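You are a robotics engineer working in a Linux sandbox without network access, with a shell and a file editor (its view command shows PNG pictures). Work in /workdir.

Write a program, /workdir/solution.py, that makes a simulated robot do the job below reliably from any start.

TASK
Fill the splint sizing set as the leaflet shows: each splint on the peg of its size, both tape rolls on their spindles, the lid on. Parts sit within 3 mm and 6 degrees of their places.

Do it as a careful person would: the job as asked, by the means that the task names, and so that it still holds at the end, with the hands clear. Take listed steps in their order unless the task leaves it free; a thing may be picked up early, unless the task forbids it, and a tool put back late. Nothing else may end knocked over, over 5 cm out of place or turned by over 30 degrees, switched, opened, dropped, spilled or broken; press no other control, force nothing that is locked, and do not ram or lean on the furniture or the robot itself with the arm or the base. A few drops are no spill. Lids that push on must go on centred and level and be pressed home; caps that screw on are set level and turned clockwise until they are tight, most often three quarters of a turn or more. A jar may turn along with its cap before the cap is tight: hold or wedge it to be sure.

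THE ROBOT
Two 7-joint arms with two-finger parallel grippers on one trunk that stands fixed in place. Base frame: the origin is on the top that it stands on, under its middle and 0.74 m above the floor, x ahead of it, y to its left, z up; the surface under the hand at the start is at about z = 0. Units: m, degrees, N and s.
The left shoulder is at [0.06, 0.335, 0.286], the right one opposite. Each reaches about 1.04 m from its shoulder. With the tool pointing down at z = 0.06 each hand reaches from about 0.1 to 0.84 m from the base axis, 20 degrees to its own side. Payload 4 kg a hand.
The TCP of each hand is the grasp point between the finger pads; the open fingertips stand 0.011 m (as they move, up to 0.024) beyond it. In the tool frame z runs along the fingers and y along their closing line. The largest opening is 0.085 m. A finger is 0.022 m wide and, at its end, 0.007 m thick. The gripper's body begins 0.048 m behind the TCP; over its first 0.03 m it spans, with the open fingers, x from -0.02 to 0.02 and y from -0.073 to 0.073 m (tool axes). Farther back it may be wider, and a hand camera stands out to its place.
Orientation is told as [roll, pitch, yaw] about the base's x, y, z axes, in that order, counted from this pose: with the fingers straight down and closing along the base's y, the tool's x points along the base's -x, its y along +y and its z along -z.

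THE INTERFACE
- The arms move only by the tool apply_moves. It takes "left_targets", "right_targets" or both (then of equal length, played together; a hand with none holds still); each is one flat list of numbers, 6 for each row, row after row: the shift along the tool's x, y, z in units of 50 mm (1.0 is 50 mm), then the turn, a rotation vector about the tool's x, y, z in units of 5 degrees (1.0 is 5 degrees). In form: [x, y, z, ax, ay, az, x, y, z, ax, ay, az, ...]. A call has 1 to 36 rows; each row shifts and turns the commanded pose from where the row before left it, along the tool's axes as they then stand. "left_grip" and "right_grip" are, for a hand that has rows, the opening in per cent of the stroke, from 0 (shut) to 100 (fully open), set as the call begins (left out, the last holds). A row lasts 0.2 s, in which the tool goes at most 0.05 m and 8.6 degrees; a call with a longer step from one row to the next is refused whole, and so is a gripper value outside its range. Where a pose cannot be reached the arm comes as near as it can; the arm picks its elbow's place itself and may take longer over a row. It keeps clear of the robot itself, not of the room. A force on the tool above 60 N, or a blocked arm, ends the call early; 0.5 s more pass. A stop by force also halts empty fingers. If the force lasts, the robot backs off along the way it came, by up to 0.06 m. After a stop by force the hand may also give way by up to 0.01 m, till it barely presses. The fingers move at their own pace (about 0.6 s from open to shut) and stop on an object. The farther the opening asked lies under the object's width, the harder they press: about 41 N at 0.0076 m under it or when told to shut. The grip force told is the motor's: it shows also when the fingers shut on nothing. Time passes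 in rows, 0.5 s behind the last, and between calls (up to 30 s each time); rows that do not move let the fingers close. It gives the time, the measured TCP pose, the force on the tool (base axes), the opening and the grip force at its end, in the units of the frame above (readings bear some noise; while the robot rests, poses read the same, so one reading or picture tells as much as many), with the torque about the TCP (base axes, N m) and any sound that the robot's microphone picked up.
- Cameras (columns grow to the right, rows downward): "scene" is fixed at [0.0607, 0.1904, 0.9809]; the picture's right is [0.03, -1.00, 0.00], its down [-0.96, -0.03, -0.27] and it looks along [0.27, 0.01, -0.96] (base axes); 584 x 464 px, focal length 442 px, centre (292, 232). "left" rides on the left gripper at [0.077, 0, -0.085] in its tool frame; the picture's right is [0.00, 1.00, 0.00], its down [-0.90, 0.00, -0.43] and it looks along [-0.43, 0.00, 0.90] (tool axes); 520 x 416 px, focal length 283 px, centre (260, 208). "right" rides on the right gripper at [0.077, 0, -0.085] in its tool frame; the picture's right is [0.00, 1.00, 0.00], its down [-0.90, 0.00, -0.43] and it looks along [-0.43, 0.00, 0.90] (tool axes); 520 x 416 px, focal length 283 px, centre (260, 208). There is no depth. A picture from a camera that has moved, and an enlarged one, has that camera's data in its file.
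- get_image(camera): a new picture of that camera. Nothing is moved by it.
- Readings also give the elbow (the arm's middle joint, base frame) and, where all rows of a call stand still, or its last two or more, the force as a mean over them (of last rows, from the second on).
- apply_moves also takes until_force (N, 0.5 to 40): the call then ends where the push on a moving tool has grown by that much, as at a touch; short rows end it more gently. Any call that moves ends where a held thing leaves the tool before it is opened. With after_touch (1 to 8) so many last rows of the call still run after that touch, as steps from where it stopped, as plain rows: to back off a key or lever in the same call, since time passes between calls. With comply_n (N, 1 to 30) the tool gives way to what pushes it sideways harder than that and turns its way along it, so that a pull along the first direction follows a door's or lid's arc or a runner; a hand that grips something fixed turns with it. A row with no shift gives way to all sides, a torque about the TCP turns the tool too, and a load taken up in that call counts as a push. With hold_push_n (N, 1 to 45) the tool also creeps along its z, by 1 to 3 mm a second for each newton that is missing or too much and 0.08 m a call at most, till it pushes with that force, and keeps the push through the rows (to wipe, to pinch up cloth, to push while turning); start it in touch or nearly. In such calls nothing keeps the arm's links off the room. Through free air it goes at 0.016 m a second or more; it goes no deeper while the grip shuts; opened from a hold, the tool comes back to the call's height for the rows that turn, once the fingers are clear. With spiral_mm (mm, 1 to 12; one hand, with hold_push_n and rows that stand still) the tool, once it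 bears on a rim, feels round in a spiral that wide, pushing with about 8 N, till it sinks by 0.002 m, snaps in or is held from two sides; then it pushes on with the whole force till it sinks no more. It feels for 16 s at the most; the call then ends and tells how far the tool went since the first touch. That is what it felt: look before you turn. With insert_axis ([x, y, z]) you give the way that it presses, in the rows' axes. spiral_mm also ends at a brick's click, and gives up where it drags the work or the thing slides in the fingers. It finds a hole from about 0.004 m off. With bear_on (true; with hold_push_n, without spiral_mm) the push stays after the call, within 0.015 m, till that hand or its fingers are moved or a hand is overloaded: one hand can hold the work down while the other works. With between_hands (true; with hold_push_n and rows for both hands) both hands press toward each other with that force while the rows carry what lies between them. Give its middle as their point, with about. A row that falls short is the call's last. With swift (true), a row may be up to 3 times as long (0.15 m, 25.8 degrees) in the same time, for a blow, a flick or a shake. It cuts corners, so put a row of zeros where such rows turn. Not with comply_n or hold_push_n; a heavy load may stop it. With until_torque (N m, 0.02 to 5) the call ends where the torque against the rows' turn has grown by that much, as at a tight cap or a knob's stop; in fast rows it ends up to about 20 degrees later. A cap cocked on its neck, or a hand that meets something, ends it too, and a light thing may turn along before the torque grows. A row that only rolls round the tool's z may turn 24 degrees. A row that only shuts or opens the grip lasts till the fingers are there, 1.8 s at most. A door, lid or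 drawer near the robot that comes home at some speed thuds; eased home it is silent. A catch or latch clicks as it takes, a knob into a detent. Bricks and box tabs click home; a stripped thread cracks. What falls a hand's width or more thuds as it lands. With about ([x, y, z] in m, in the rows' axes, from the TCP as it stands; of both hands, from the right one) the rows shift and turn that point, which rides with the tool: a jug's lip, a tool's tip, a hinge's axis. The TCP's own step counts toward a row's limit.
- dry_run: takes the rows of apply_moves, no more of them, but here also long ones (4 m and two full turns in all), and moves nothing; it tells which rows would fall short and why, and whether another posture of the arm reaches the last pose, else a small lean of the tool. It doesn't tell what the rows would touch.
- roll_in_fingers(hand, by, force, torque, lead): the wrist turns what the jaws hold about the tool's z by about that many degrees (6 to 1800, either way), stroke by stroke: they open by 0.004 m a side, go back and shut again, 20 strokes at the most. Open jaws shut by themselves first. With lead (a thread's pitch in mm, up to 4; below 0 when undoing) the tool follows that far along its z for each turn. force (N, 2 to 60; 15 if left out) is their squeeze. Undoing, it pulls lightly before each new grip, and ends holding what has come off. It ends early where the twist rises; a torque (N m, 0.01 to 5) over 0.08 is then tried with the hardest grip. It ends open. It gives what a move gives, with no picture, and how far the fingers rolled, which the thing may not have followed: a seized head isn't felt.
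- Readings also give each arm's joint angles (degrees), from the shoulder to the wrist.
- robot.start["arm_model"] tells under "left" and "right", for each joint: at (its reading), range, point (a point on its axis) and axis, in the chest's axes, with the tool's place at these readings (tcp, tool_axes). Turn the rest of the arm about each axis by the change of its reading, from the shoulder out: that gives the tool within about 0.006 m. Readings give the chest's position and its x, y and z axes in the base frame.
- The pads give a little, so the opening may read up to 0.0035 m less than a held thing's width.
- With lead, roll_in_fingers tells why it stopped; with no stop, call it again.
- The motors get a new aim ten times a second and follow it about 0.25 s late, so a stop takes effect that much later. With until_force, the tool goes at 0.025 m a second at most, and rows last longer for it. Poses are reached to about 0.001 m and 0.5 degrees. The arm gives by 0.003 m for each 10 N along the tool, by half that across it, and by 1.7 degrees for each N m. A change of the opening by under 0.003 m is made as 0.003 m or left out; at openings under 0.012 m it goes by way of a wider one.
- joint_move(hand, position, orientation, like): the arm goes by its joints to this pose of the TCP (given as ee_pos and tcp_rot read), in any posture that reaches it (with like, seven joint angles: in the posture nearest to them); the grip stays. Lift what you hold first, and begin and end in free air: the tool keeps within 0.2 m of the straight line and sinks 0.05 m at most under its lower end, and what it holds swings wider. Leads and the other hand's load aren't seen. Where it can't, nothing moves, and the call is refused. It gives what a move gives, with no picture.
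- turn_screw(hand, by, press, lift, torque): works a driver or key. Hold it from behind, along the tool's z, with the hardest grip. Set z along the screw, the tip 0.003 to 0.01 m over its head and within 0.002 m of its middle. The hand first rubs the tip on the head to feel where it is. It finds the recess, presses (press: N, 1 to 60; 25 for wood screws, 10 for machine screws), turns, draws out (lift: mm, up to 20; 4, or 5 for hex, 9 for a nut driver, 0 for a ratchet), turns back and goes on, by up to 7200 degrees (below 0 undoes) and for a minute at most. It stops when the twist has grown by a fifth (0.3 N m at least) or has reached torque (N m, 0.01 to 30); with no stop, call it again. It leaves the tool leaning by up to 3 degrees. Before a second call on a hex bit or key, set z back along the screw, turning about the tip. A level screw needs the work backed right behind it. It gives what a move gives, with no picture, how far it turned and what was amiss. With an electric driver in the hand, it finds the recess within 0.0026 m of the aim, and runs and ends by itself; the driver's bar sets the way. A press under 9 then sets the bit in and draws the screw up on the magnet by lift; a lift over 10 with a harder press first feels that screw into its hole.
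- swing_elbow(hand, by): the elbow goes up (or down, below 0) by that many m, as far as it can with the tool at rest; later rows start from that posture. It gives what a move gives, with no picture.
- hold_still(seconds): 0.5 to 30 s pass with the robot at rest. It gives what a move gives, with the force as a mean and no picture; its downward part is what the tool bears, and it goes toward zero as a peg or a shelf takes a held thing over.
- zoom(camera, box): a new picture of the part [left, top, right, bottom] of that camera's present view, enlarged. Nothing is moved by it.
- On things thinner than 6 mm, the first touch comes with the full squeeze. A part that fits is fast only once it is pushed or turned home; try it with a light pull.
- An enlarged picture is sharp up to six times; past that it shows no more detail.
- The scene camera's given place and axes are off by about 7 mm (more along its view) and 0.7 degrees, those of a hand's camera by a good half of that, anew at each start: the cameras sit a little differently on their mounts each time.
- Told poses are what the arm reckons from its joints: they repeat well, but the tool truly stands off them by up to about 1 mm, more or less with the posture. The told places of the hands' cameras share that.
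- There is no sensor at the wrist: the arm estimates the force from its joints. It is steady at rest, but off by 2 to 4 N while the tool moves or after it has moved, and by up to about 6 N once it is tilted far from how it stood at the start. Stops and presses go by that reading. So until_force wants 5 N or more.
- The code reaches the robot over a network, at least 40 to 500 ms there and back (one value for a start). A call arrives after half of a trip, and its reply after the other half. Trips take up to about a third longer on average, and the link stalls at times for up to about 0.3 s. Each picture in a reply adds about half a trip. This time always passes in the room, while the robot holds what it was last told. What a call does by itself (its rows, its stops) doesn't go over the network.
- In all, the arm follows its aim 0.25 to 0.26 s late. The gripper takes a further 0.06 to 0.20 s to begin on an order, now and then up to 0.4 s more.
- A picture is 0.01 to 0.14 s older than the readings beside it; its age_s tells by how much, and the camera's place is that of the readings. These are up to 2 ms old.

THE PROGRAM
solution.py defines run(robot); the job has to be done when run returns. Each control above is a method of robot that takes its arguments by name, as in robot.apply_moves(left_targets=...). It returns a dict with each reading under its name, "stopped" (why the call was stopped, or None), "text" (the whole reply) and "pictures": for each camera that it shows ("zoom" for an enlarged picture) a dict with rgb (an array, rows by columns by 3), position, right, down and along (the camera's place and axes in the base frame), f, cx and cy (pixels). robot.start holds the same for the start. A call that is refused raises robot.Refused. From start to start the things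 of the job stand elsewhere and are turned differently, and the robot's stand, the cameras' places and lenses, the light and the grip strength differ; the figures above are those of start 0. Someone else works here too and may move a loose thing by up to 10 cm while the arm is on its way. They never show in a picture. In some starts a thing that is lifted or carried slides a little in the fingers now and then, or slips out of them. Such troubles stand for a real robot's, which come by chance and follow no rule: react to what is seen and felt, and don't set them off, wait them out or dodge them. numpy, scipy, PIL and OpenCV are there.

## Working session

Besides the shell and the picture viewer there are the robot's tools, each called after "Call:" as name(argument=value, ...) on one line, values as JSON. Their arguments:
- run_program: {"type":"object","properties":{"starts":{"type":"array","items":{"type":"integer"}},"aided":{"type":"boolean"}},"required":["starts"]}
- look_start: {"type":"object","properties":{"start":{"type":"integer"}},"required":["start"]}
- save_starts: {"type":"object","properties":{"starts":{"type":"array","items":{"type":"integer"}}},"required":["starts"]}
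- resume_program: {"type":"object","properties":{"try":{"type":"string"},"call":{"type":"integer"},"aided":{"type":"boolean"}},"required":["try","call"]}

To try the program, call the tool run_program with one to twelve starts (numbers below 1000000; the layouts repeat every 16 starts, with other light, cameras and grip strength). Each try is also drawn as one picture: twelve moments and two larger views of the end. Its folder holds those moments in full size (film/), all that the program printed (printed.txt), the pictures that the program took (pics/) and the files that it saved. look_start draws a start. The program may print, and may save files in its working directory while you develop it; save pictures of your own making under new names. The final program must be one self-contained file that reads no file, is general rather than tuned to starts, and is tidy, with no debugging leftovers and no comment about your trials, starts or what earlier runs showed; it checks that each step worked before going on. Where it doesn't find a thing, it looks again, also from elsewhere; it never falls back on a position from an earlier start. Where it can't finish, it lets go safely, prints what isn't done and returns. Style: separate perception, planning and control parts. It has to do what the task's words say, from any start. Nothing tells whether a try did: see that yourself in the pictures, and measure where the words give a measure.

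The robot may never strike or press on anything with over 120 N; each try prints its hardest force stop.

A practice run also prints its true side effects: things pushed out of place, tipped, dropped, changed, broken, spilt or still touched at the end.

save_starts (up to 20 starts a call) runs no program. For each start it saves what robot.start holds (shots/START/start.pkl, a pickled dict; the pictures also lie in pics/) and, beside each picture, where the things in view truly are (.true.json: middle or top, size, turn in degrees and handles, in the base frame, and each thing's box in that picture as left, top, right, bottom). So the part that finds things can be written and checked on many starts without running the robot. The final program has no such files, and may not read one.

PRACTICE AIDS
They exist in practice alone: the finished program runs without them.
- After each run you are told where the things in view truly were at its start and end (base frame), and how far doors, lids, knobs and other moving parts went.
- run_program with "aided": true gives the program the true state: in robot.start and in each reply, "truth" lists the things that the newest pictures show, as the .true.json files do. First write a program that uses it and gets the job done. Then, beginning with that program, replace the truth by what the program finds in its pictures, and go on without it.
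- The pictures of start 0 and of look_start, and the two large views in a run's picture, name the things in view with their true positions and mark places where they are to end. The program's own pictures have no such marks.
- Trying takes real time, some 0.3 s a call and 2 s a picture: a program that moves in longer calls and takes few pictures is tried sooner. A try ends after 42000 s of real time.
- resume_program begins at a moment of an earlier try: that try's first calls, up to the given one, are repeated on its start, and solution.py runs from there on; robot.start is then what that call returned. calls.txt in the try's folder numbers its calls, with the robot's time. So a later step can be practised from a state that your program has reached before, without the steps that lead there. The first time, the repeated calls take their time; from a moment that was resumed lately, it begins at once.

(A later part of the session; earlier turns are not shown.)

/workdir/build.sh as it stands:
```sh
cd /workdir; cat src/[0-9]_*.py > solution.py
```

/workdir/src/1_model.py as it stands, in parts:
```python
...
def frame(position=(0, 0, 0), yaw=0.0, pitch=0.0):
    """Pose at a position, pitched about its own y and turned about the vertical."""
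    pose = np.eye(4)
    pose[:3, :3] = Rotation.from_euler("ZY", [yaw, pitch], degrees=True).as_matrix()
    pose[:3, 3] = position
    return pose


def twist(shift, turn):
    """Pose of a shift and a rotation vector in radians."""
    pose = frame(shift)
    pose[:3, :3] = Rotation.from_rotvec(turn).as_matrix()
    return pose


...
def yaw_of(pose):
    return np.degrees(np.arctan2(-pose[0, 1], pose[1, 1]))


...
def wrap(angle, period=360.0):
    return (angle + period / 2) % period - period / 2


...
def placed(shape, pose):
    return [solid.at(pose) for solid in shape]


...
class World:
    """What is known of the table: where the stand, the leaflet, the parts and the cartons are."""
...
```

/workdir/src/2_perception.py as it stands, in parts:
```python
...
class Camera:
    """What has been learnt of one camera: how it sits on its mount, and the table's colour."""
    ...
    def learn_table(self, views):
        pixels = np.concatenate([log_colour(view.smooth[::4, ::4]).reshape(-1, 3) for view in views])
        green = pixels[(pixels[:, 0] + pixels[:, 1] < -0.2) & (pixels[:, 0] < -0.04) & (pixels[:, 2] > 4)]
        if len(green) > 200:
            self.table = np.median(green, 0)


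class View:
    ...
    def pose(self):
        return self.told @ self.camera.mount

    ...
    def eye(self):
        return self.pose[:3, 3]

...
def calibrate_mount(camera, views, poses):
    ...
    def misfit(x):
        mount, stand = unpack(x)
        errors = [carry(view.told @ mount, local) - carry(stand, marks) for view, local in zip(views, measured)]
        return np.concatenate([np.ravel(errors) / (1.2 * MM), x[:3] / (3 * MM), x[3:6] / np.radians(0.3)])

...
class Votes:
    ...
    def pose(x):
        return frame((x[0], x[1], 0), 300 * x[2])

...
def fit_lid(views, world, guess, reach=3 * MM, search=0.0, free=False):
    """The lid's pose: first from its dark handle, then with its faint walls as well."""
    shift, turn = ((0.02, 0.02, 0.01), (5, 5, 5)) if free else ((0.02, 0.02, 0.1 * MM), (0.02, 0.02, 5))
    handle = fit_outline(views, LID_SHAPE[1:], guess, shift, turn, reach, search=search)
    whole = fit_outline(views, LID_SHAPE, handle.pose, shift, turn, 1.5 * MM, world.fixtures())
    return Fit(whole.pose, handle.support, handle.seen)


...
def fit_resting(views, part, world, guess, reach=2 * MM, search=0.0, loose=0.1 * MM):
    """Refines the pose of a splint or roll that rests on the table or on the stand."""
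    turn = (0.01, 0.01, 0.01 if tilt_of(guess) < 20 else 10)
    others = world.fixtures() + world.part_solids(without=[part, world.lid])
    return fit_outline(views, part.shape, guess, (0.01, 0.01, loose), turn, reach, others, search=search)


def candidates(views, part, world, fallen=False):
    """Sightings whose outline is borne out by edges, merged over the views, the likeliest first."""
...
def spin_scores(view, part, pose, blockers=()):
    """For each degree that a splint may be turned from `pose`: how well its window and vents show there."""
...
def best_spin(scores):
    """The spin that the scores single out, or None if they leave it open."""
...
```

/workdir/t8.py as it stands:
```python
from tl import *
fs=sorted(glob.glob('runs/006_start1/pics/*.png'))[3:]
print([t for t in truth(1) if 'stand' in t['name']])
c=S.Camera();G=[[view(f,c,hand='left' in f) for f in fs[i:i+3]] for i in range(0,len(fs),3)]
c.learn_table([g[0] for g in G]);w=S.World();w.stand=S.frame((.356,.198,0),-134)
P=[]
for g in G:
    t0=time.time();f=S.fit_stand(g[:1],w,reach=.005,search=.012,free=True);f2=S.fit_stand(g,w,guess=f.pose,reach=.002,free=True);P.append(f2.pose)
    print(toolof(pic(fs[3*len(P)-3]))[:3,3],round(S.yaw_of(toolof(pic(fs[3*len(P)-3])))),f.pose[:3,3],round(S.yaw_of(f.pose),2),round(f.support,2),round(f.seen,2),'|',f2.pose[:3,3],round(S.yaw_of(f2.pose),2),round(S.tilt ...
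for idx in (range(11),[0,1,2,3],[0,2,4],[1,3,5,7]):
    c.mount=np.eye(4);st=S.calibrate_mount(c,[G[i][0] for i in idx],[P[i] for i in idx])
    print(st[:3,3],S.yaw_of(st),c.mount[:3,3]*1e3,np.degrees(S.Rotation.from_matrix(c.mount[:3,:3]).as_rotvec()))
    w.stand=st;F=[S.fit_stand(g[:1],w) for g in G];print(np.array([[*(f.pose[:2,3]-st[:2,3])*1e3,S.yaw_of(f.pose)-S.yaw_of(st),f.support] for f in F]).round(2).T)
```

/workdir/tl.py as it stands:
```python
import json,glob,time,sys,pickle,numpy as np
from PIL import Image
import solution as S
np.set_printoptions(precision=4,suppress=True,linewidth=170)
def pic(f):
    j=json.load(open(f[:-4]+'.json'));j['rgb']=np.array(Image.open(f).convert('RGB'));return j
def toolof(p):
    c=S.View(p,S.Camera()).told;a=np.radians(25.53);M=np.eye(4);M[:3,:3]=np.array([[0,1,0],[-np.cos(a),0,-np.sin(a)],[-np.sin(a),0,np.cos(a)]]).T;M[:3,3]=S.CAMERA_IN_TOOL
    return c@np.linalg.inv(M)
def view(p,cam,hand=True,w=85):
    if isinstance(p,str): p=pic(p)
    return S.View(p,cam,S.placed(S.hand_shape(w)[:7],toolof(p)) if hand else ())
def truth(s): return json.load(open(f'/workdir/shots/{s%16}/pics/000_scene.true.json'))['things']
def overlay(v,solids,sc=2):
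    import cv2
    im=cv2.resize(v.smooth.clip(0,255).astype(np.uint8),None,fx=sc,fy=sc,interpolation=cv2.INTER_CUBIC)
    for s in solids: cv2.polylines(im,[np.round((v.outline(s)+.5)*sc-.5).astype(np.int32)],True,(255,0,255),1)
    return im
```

```bash
cd /workdir; sed -i 's|np.ravel(errors) / (1.2 \* MM)|np.ravel(errors) / (0.4 * MM)|' src/2_perception.py; sh build.sh; python3 t8.py | tail -20 | grep -v '^ \[ 0\.[89]'
cat > t11.py <<'E'
from tl import *
L=pickle.load(open('runs/007_start1/log.pkl','rb'))
c=S.Camera();c.learn_table([view(f,c) for f in sorted(glob.glob('runs/007_start1/pics/*left.png'))])
c.mount=S.twist(np.array([1.0,-2.4,1.5])*1e-3,np.radians([-.03,-.1,.18]));c.calibrated=True
w=S.World();ims=[]
for n,t,z in L[:24]:
    p=[q for q in w.parts if q.colour==n][0];v=view(z,c,hand=False);t0=time.time()
    cs=S.candidates([v],p,w)
    f=S.fit_resting([v],p,w,cs[0].pose if cs else S.frame((*t['centre'][:2],0)),search=.003)
    out=f"{n} {len(cs)} {cs[0].score if cs else 0:.2f} {(f.pose[:2,3]-t['centre'][:2])*1e3} {f.support:.2f} {f.seen:.2f} d {np.linalg.norm(v.eye-f.pose[:3,3]):.2f} el {np.degrees(np.arcsin(v.eye[2]/np.linalg.norm(v.eye-f.pose[:3,3]))):.0f}"
    if n!='tape':
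        sc=S.spin_scores(v,p,f.pose);b=S.best_spin(sc);d=v.eye-f.pose[:3,3]
        out+=f" facing {S.wrap(np.degrees(np.arctan2(d[1],d[0]))-t['yaw']+90):.0f} max {sc.max():.1f} at {S.wrap(sc.argmax()-t['yaw']):.0f} second {sc[np.abs(S.wrap(np.arange(360)-sc.argmax()))>25].max():.1f} err {None if b is None else round(S.wrap(b-t['yaw']),1)}"
    print(out,round(time.time()-t0,2));ims.append(overlay(v,S.placed(p.shape,f.pose),1)[58:358,110:410])
Image.fromarray(np.vstack([np.hstack(ims[i:i+6]) for i in range(0,24,6)])).save('v/a.png')
E
python3 t11.py
```

```text
[0.3514 0.2019 0.    ] -135.5279349080744 [ 1.0654 -2.0387  1.6511] [-0.0237 -0.1096  0.1876]
[[ 0.1  -0.03  0.13  0.25  0.   -0.03 -0.07  0.02  0.81 -0.85 -0.19]
 [-0.02 -0.2   0.06  0.03  0.03 -0.13 -0.07  0.02  0.97 -0.39 -0.4 ]
 [ 0.    0.01 -0.01  0.    0.01  0.   -0.01  0.01 -0.01 -0.   -0.01]
[0.3515 0.2018 0.    ] -135.297748174368 [ 0.7191 -1.8474  1.7507] [ 0.0026 -0.009  -0.015 ]
[[ 0.11 -0.05  0.    0.01 -0.28 -0.27 -0.21 -0.02  0.71 -1.02 -0.52]
 [ 0.09 -0.2   0.01  0.02  0.12  0.07  0.19  0.24  1.28 -0.49 -0.26]
 [-0.    0.   -0.01  0.    0.   -0.   -0.02  0.   -0.03 -0.03 -0.03]
[0.3514 0.202  0.    ] -135.30435373049778 [ 0.6272 -2.061   1.7205] [-0.0211 -0.0167 -0.0204]
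[[ 0.03 -0.08  0.09  0.22 -0.02 -0.05 -0.11 -0.04  0.78 -0.89 -0.29]
 [-0.1  -0.27 -0.01 -0.04 -0.06 -0.22 -0.17 -0.07  0.89 -0.47 -0.53]
 [ 0.01  0.01 -0.    0.01  0.02  0.01 -0.01  0.01 -0.03 -0.03 -0.02]
[0.3514 0.2019 0.    ] -135.29104402859016 [ 0.5474 -1.8435  1.6565] [ 0.0046  0.0037 -0.0184]
[[ 0.11 -0.06  0.04  0.14 -0.1  -0.07 -0.06  0.04  0.84 -0.96 -0.33]
 [-0.02 -0.22  0.07  0.09  0.13 -0.01  0.03  0.07  1.11 -0.42 -0.32]
 [-0.01 -0.   -0.01  0.    0.   -0.   -0.02  0.   -0.03 -0.02 -0.04]
green 1 0.77 [-1.4231 -0.6628] 0.78 1.00 d 0.21 el 66 facing -166 max 0.0 at 43 second 0.0 err None 0.1
green 1 0.92 [-1.3481 -1.2887] 0.98 1.00 d 0.21 el 48 facing 149 max 3.2 at 1 second 1.1 err 0.8 0.09
green 1 0.68 [-1.7701 -0.6404] 0.72 1.00 d 0.21 el 65 facing 104 max 7.1 at -1 second 4.8 err -0.6 0.07
green 1 0.87 [-2.1724 -0.3408] 0.93 1.00 d 0.21 el 44 facing 60 max 16.6 at 0 second 6.3 err -0.6 0.08
green 1 0.83 [-1.2783 -0.7607] 0.97 1.00 d 0.21 el 66 facing 15 max 16.3 at -1 second 2.3 err -0.5 0.08
green 1 0.89 [-1.4493 -0.1796] 0.98 1.00 d 0.21 el 49 facing -30 max 19.3 at 0 second 3.0 err 0.0 0.08
white 1 0.91 [-1.1384 -0.2462] 0.95 1.00 d 0.21 el 67 facing -147 max 0.2 at -1 second 0.0 err None 0.07
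white 1 0.66 [-1.1093 -0.4951] 0.87 1.00 d 0.20 el 48 facing 167 max 0.0 at -12 second -0.1 err None 0.06
white 1 0.77 [-0.0948  0.1971] 0.96 1.00 d 0.21 el 67 facing 123 max 3.7 at 2 second 0.0 err -0.1 0.06
white 1 0.44 [-0.8777 -0.1479] 0.80 1.00 d 0.20 el 44 facing 78 max 13.8 at -2 second 4.6 err -1.5 0.06
white 1 0.52 [-0.3959 -0.7286] 0.98 1.00 d 0.21 el 67 facing 32 max 14.9 at 0 second 2.2 err 0.2 0.07
white 1 0.52 [-0.8142 -0.1578] 0.79 1.00 d 0.20 el 48 facing -12 max 15.3 at 1 second 3.5 err 0.6 0.06
red 1 0.75 [-1.5071 -0.1297] 0.81 1.00 d 0.21 el 66 facing 78 max 14.0 at 0 second 5.9 err -0.0 0.07
red 1 0.85 [-1.1694 -0.8252] 0.97 1.00 d 0.21 el 48 facing 33 max 19.1 at 1 second 5.8 err 0.3 0.07
red 1 0.80 [-0.9289 -0.0327] 0.92 1.00 d 0.21 el 66 facing -12 max 16.5 at 2 second 3.4 err 0.9 0.07
red 1 0.86 [-1.8133 -0.0021] 0.94 1.00 d 0.20 el 44 facing -56 max 16.9 at 0 second 6.1 err 0.5 0.07
red 1 0.80 [-1.1878 -0.3728] 0.88 1.00 d 0.21 el 66 facing -102 max 8.9 at 0 second 5.1 err 0.1 0.06
red 1 0.91 [-1.2082  0.1964] 0.99 1.00 d 0.21 el 48 facing -146 max 4.1 at -1 second 2.3 err None 0.07
tape 1 0.87 [-1.403   0.4277] 0.99 1.00 d 0.20 el 66 0.07
tape 1 1.07 [-1.0075  0.2475] 0.98 1.00 d 0.20 el 48 0.07
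tape 1 0.95 [-0.5288  0.5262] 0.98 1.00 d 0.20 el 66 0.07
tape 1 1.08 [-0.6492  0.3765] 0.98 1.00 d 0.20 el 44 0.07
tape 1 0.99 [-0.66   -0.2927] 0.98 1.00 d 0.20 el 66 0.07
tape 1 1.04 [-0.7346 -0.3831] 0.99 1.00 d 0.20 el 48 0.07
```

View /workdir/v/a.png

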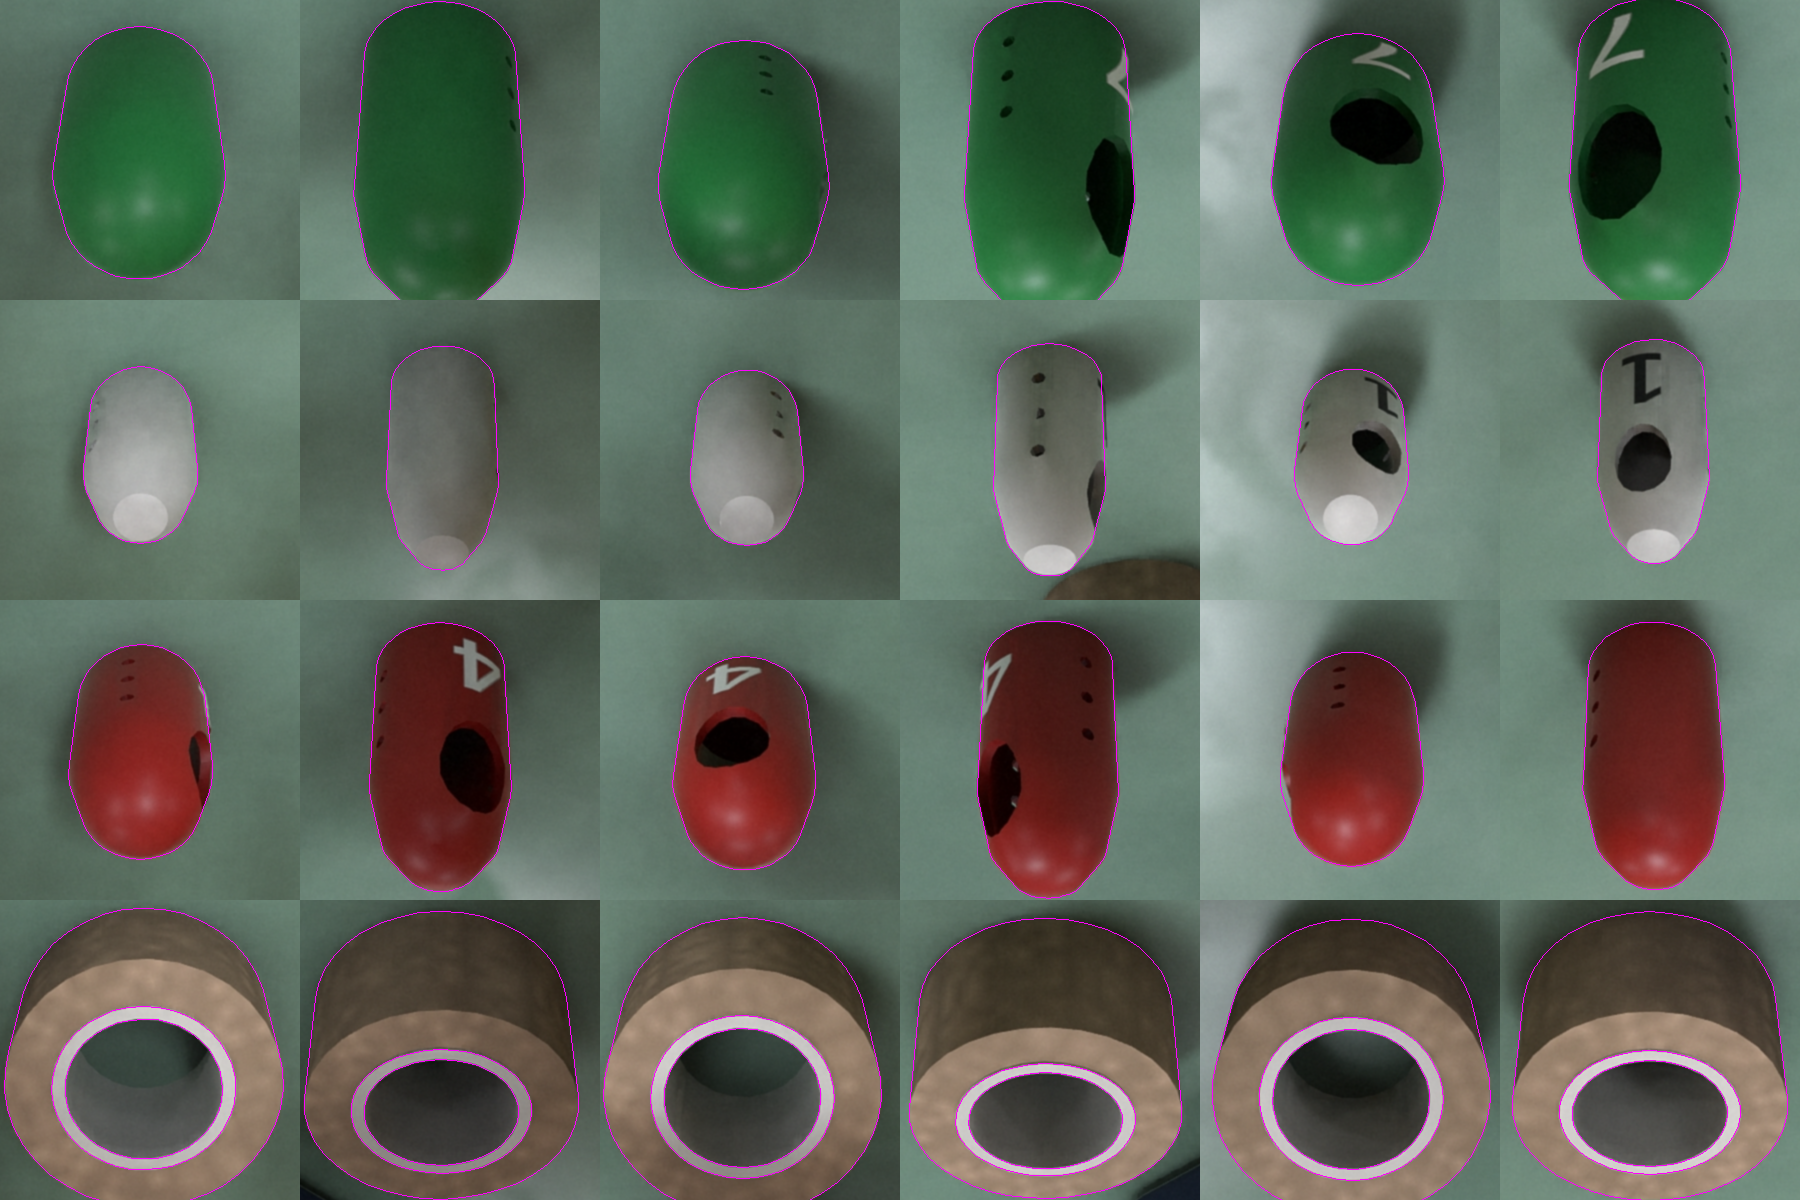

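```bash
cd /workdir; cat runs/005_start5/calls.txt | cut -c1-110 | head -50; cat > t12.py <<'E'
from tl import *
d='runs/005_start5/pics/';w=S.World();p=w.parts[0];t=[t for t in truth(5) if 'black' in t['name']][0];ims=[]
c=S.Camera();c.learn_table([view(f,c) for f in sorted(glob.glob(d+'*left.png'))])
fs=sorted(glob.glob(d+'*.png'))
for i,f in enumerate(fs):
    if 'zoom' in f:
        v=view(f,c,hand=False);cs=S.candidates([v],p,w)
        g=S.fit_resting([v],p,w,cs[0].pose if cs else S.frame((*t['centre'][:2],0)),search=.003)
        sc=S.spin_scores(v,p,g.pose);b=S.best_spin(sc);dd=v.eye-g.pose[:3,3]
        print(f[-12:],len(cs),(g.pose[:2,3]-t['centre'][:2])*1e3,round(g.support,2),f" facing {S.wrap(np.degrees(np.arctan2(dd[1],dd[0]))-t['yaw']+90):.0f} max {sc.max():.1f} at {S.wrap(sc.argmax()-t['yaw']):.0f} second {sc[np.abs(S.wrap(np.arange(360)-sc.argmax()))>25].max():.1f} err {None if b is None else round(S.wrap(b-t['yaw']),1)}")
        ims.append(overlay(v,S.placed(p.shape,g.pose),1))
while len(ims)%4: ims.append(ims[0]*0)
Image.fromarray(np.vstack([np.hstack(ims[i:i+4]) for i in range(0,len(ims),4)])).resize((1560,312*len(ims)//4)).save('v/a.png')
L=pickle.load(open('runs/007_start1/log.pkl','rb'))
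c=S.Camera();c.learn_table([view(f,c) for f in sorted(glob.glob('runs/007_start1/pics/*left.png'))])
c.mount=S.twist(np.array([1.0,-2.4,1.5])*1e-3,np.radians([-.03,-.1,.18]));c.calibrated=True
ims=[]
for k in range(24,44,2):
    t=L[k][1];vs=[view(L[k][2],c,hand=False),view(L[k+1][2],c,hand=False)]
    g=S.frame((t['centre'][0]+.003,t['centre'][1]-.003,0),t['yaw']+3)
    f=S.fit_lid(vs,w,g,search=.008);print((f.pose[:2,3]-t['centre'][:2])*1e3,round(S.wrap(S.yaw_of(f.pose)-t['yaw']),2),round(f.support,2))
    ims.append(overlay(vs[0],S.placed(S.LID_SHAPE,f.pose),1))
Image.fromarray(np.vstack([np.hstack(ims[i:i+5]) for i in range(0,10,5)])).resize((1950,624)).save('v/b.png')
E
python3 t12.py
```

```text
1 1.6 s apply_moves
2 3.5 s apply_moves
3 3.7 s get_image
4 6.4 s apply_moves
5 6.6 s get_image
6 7.0 s zoom
7 9.1 s apply_moves
8 9.4 s get_image
9 9.8 s zoom
10 11.9 s apply_moves
11 12.2 s get_image
12 12.6 s zoom
13 14.7 s apply_moves
14 14.9 s get_image
15 15.3 s zoom
16 17.4 s apply_moves
17 17.7 s get_image
18 18.1 s zoom
19 21.4 s apply_moves
20 23.4 s apply_moves
21 23.7 s get_image
22 24.1 s zoom
23 25.8 s apply_moves
24 26.7 s apply_moves
25 27.0 s get_image
26 27.4 s zoom
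27 29.4 s apply_moves
28 31.2 s apply_moves
29 33.6 s apply_moves
30 34.7 s apply_moves
31 38.5 s apply_moves
32 38.8 s get_image
33 39.2 s get_image
34 39.6 s zoom
35 43.0 s apply_moves
36 43.2 s get_image
37 43.6 s zoom
38 47.6 s apply_moves
39 47.9 s get_image
40 48.2 s zoom
41 48.6 s get_image
006_zoom.png 1 [0.4068 0.8994] 0.76  facing -90 max 11.5 at 1 second 6.4 err 0.6
010_zoom.png 1 [0.8489 0.5065] 0.91  facing -134 max 5.4 at -1 second 2.9 err -0.4
013_zoom.png 1 [ 0.99   -0.0592] 0.88  facing 180 max 0.3 at -34 second 0.2 err None
017_zoom.png 1 [ 0.4141 -0.5284] 0.87  facing 136 max 5.2 at 1 second 2.6 err -0.1
020_zoom.png 1 [ 0.0087 -0.5898] 0.77  facing 91 max 12.0 at 0 second 6.9 err 0.1
025_zoom.png 1 [ 0.5596 -0.1007] 0.92  facing 180 max 1.1 at -97 second 0.9 err None
030_zoom.png 0 [ 1.8743 -0.4319] 0.49  facing -180 max 2.6 at 150 second 2.3 err None
040_zoom.png 0 [0. 0.] 0.0  facing -38 max 0.0 at -33 second 0.0 err None
043_zoom.png 0 [0. 0.] 0.0  facing -38 max 0.0 at -33 second 0.0 err None
047_zoom.png 0 [0. 0.] 0.0  facing -38 max 0.0 at -33 second 0.0 err NoneTraceback (most recent call last):
  File "/workdir/t12.py", line 20, in <module>
    g=S.frame((t['centre'][0]+.003,t['centre'][1]-.003,0),t['yaw']+3)
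               ~^^^^^^^^^^
TypeError: 'NoneType' object is not subscriptable
```

View /workdir/v/a.png

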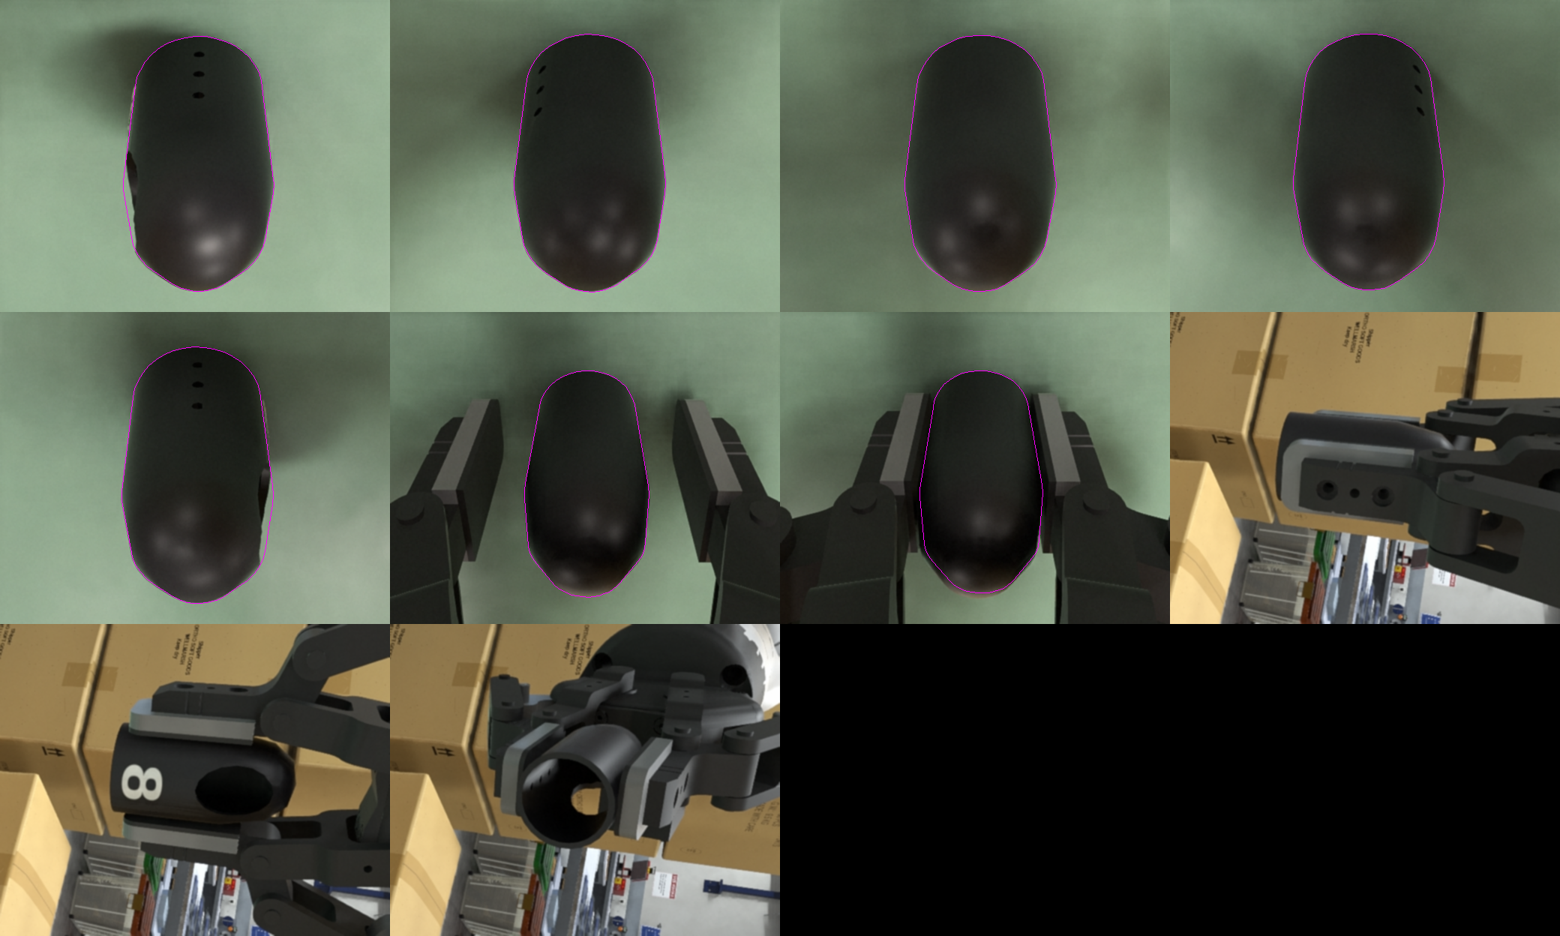

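View /workdir/v/b.png

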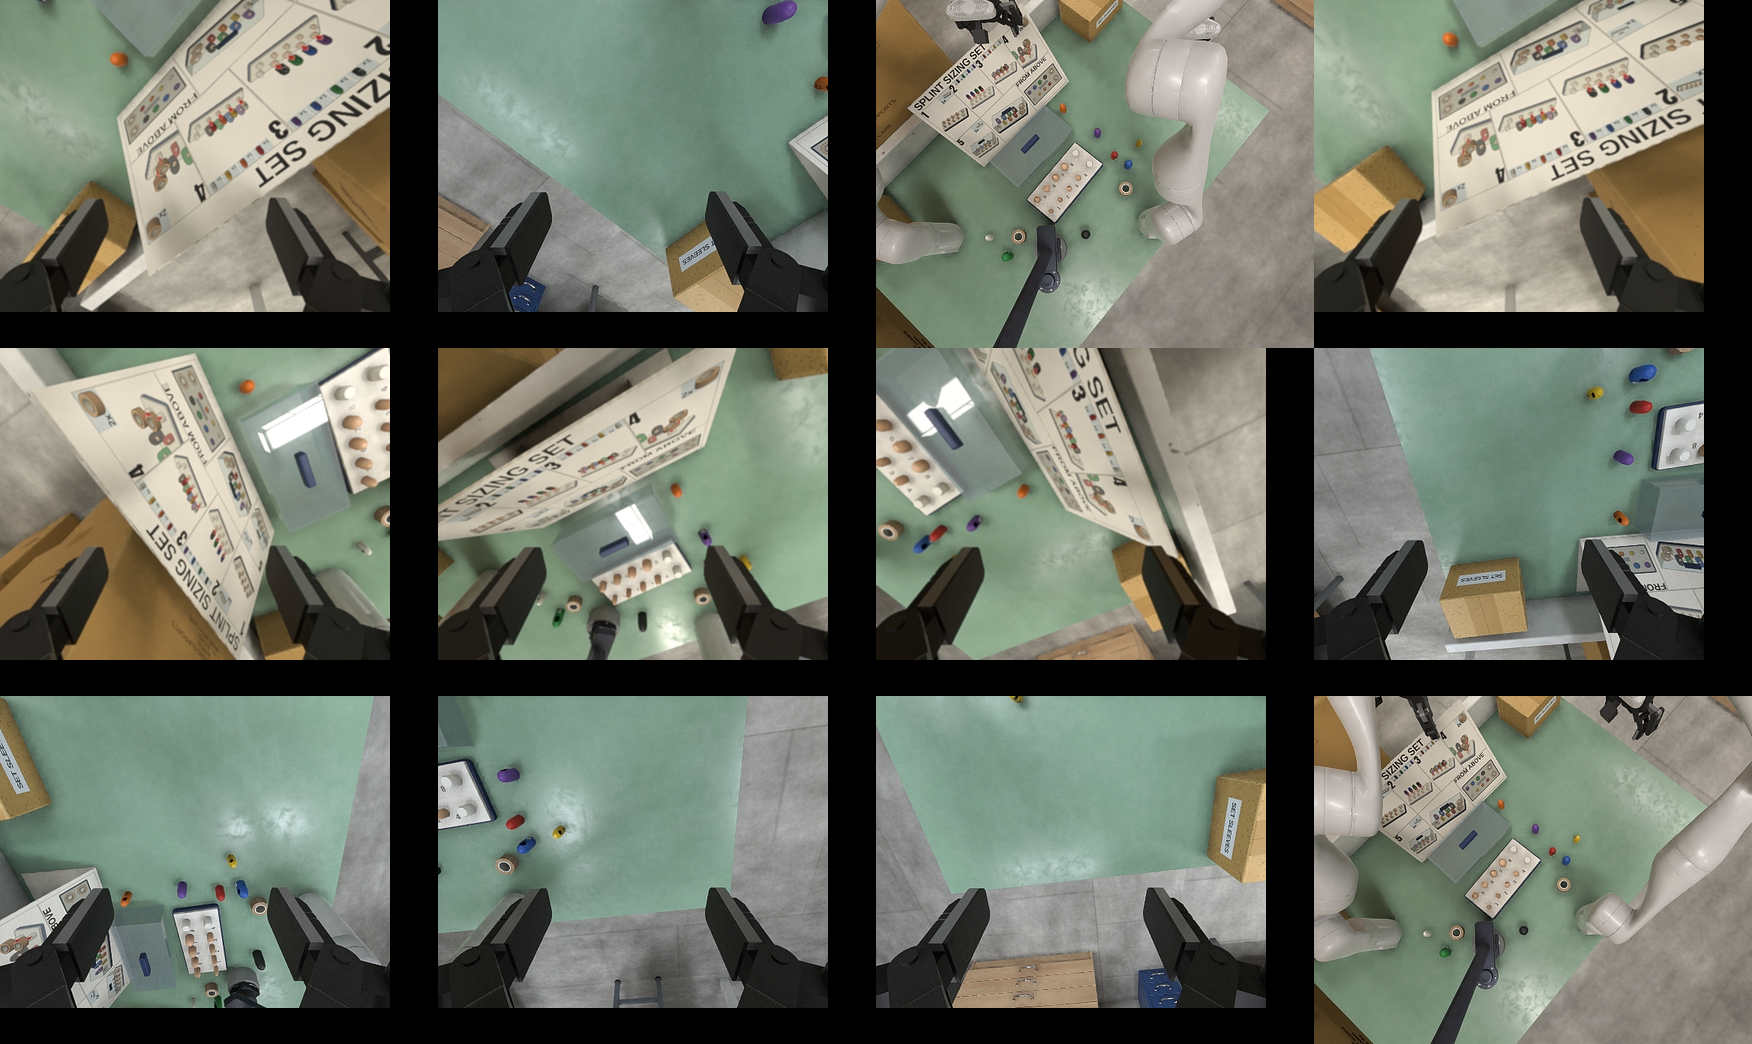

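```bash
cd /workdir; sed -i "s/t=L\[k\]\[1\];vs=/t=[t for t in truth(1) if 'lid' in t['name']][0];vs=/" t12.py; python3 t12.py | tail -10
```

```text
[-1.4164 -0.1081] -0.01 1.0
[-1.1405 -0.4469] 0.02 1.0
[-1.364   0.2638] 0.05 1.0
[-1.1653 -0.2785] 0.03 1.0
[-1.5023 -0.5606] 0.03 1.0
[-0.7302 -0.304 ] -0.01 1.0
[-0.8632 -0.3547] -0.02 1.0
[-1.3962 -0.7446] 0.04 0.99
[-1.4689 -0.5465] -0.0 1.0
[-0.9399 -0.4599] -0.1 0.96
```

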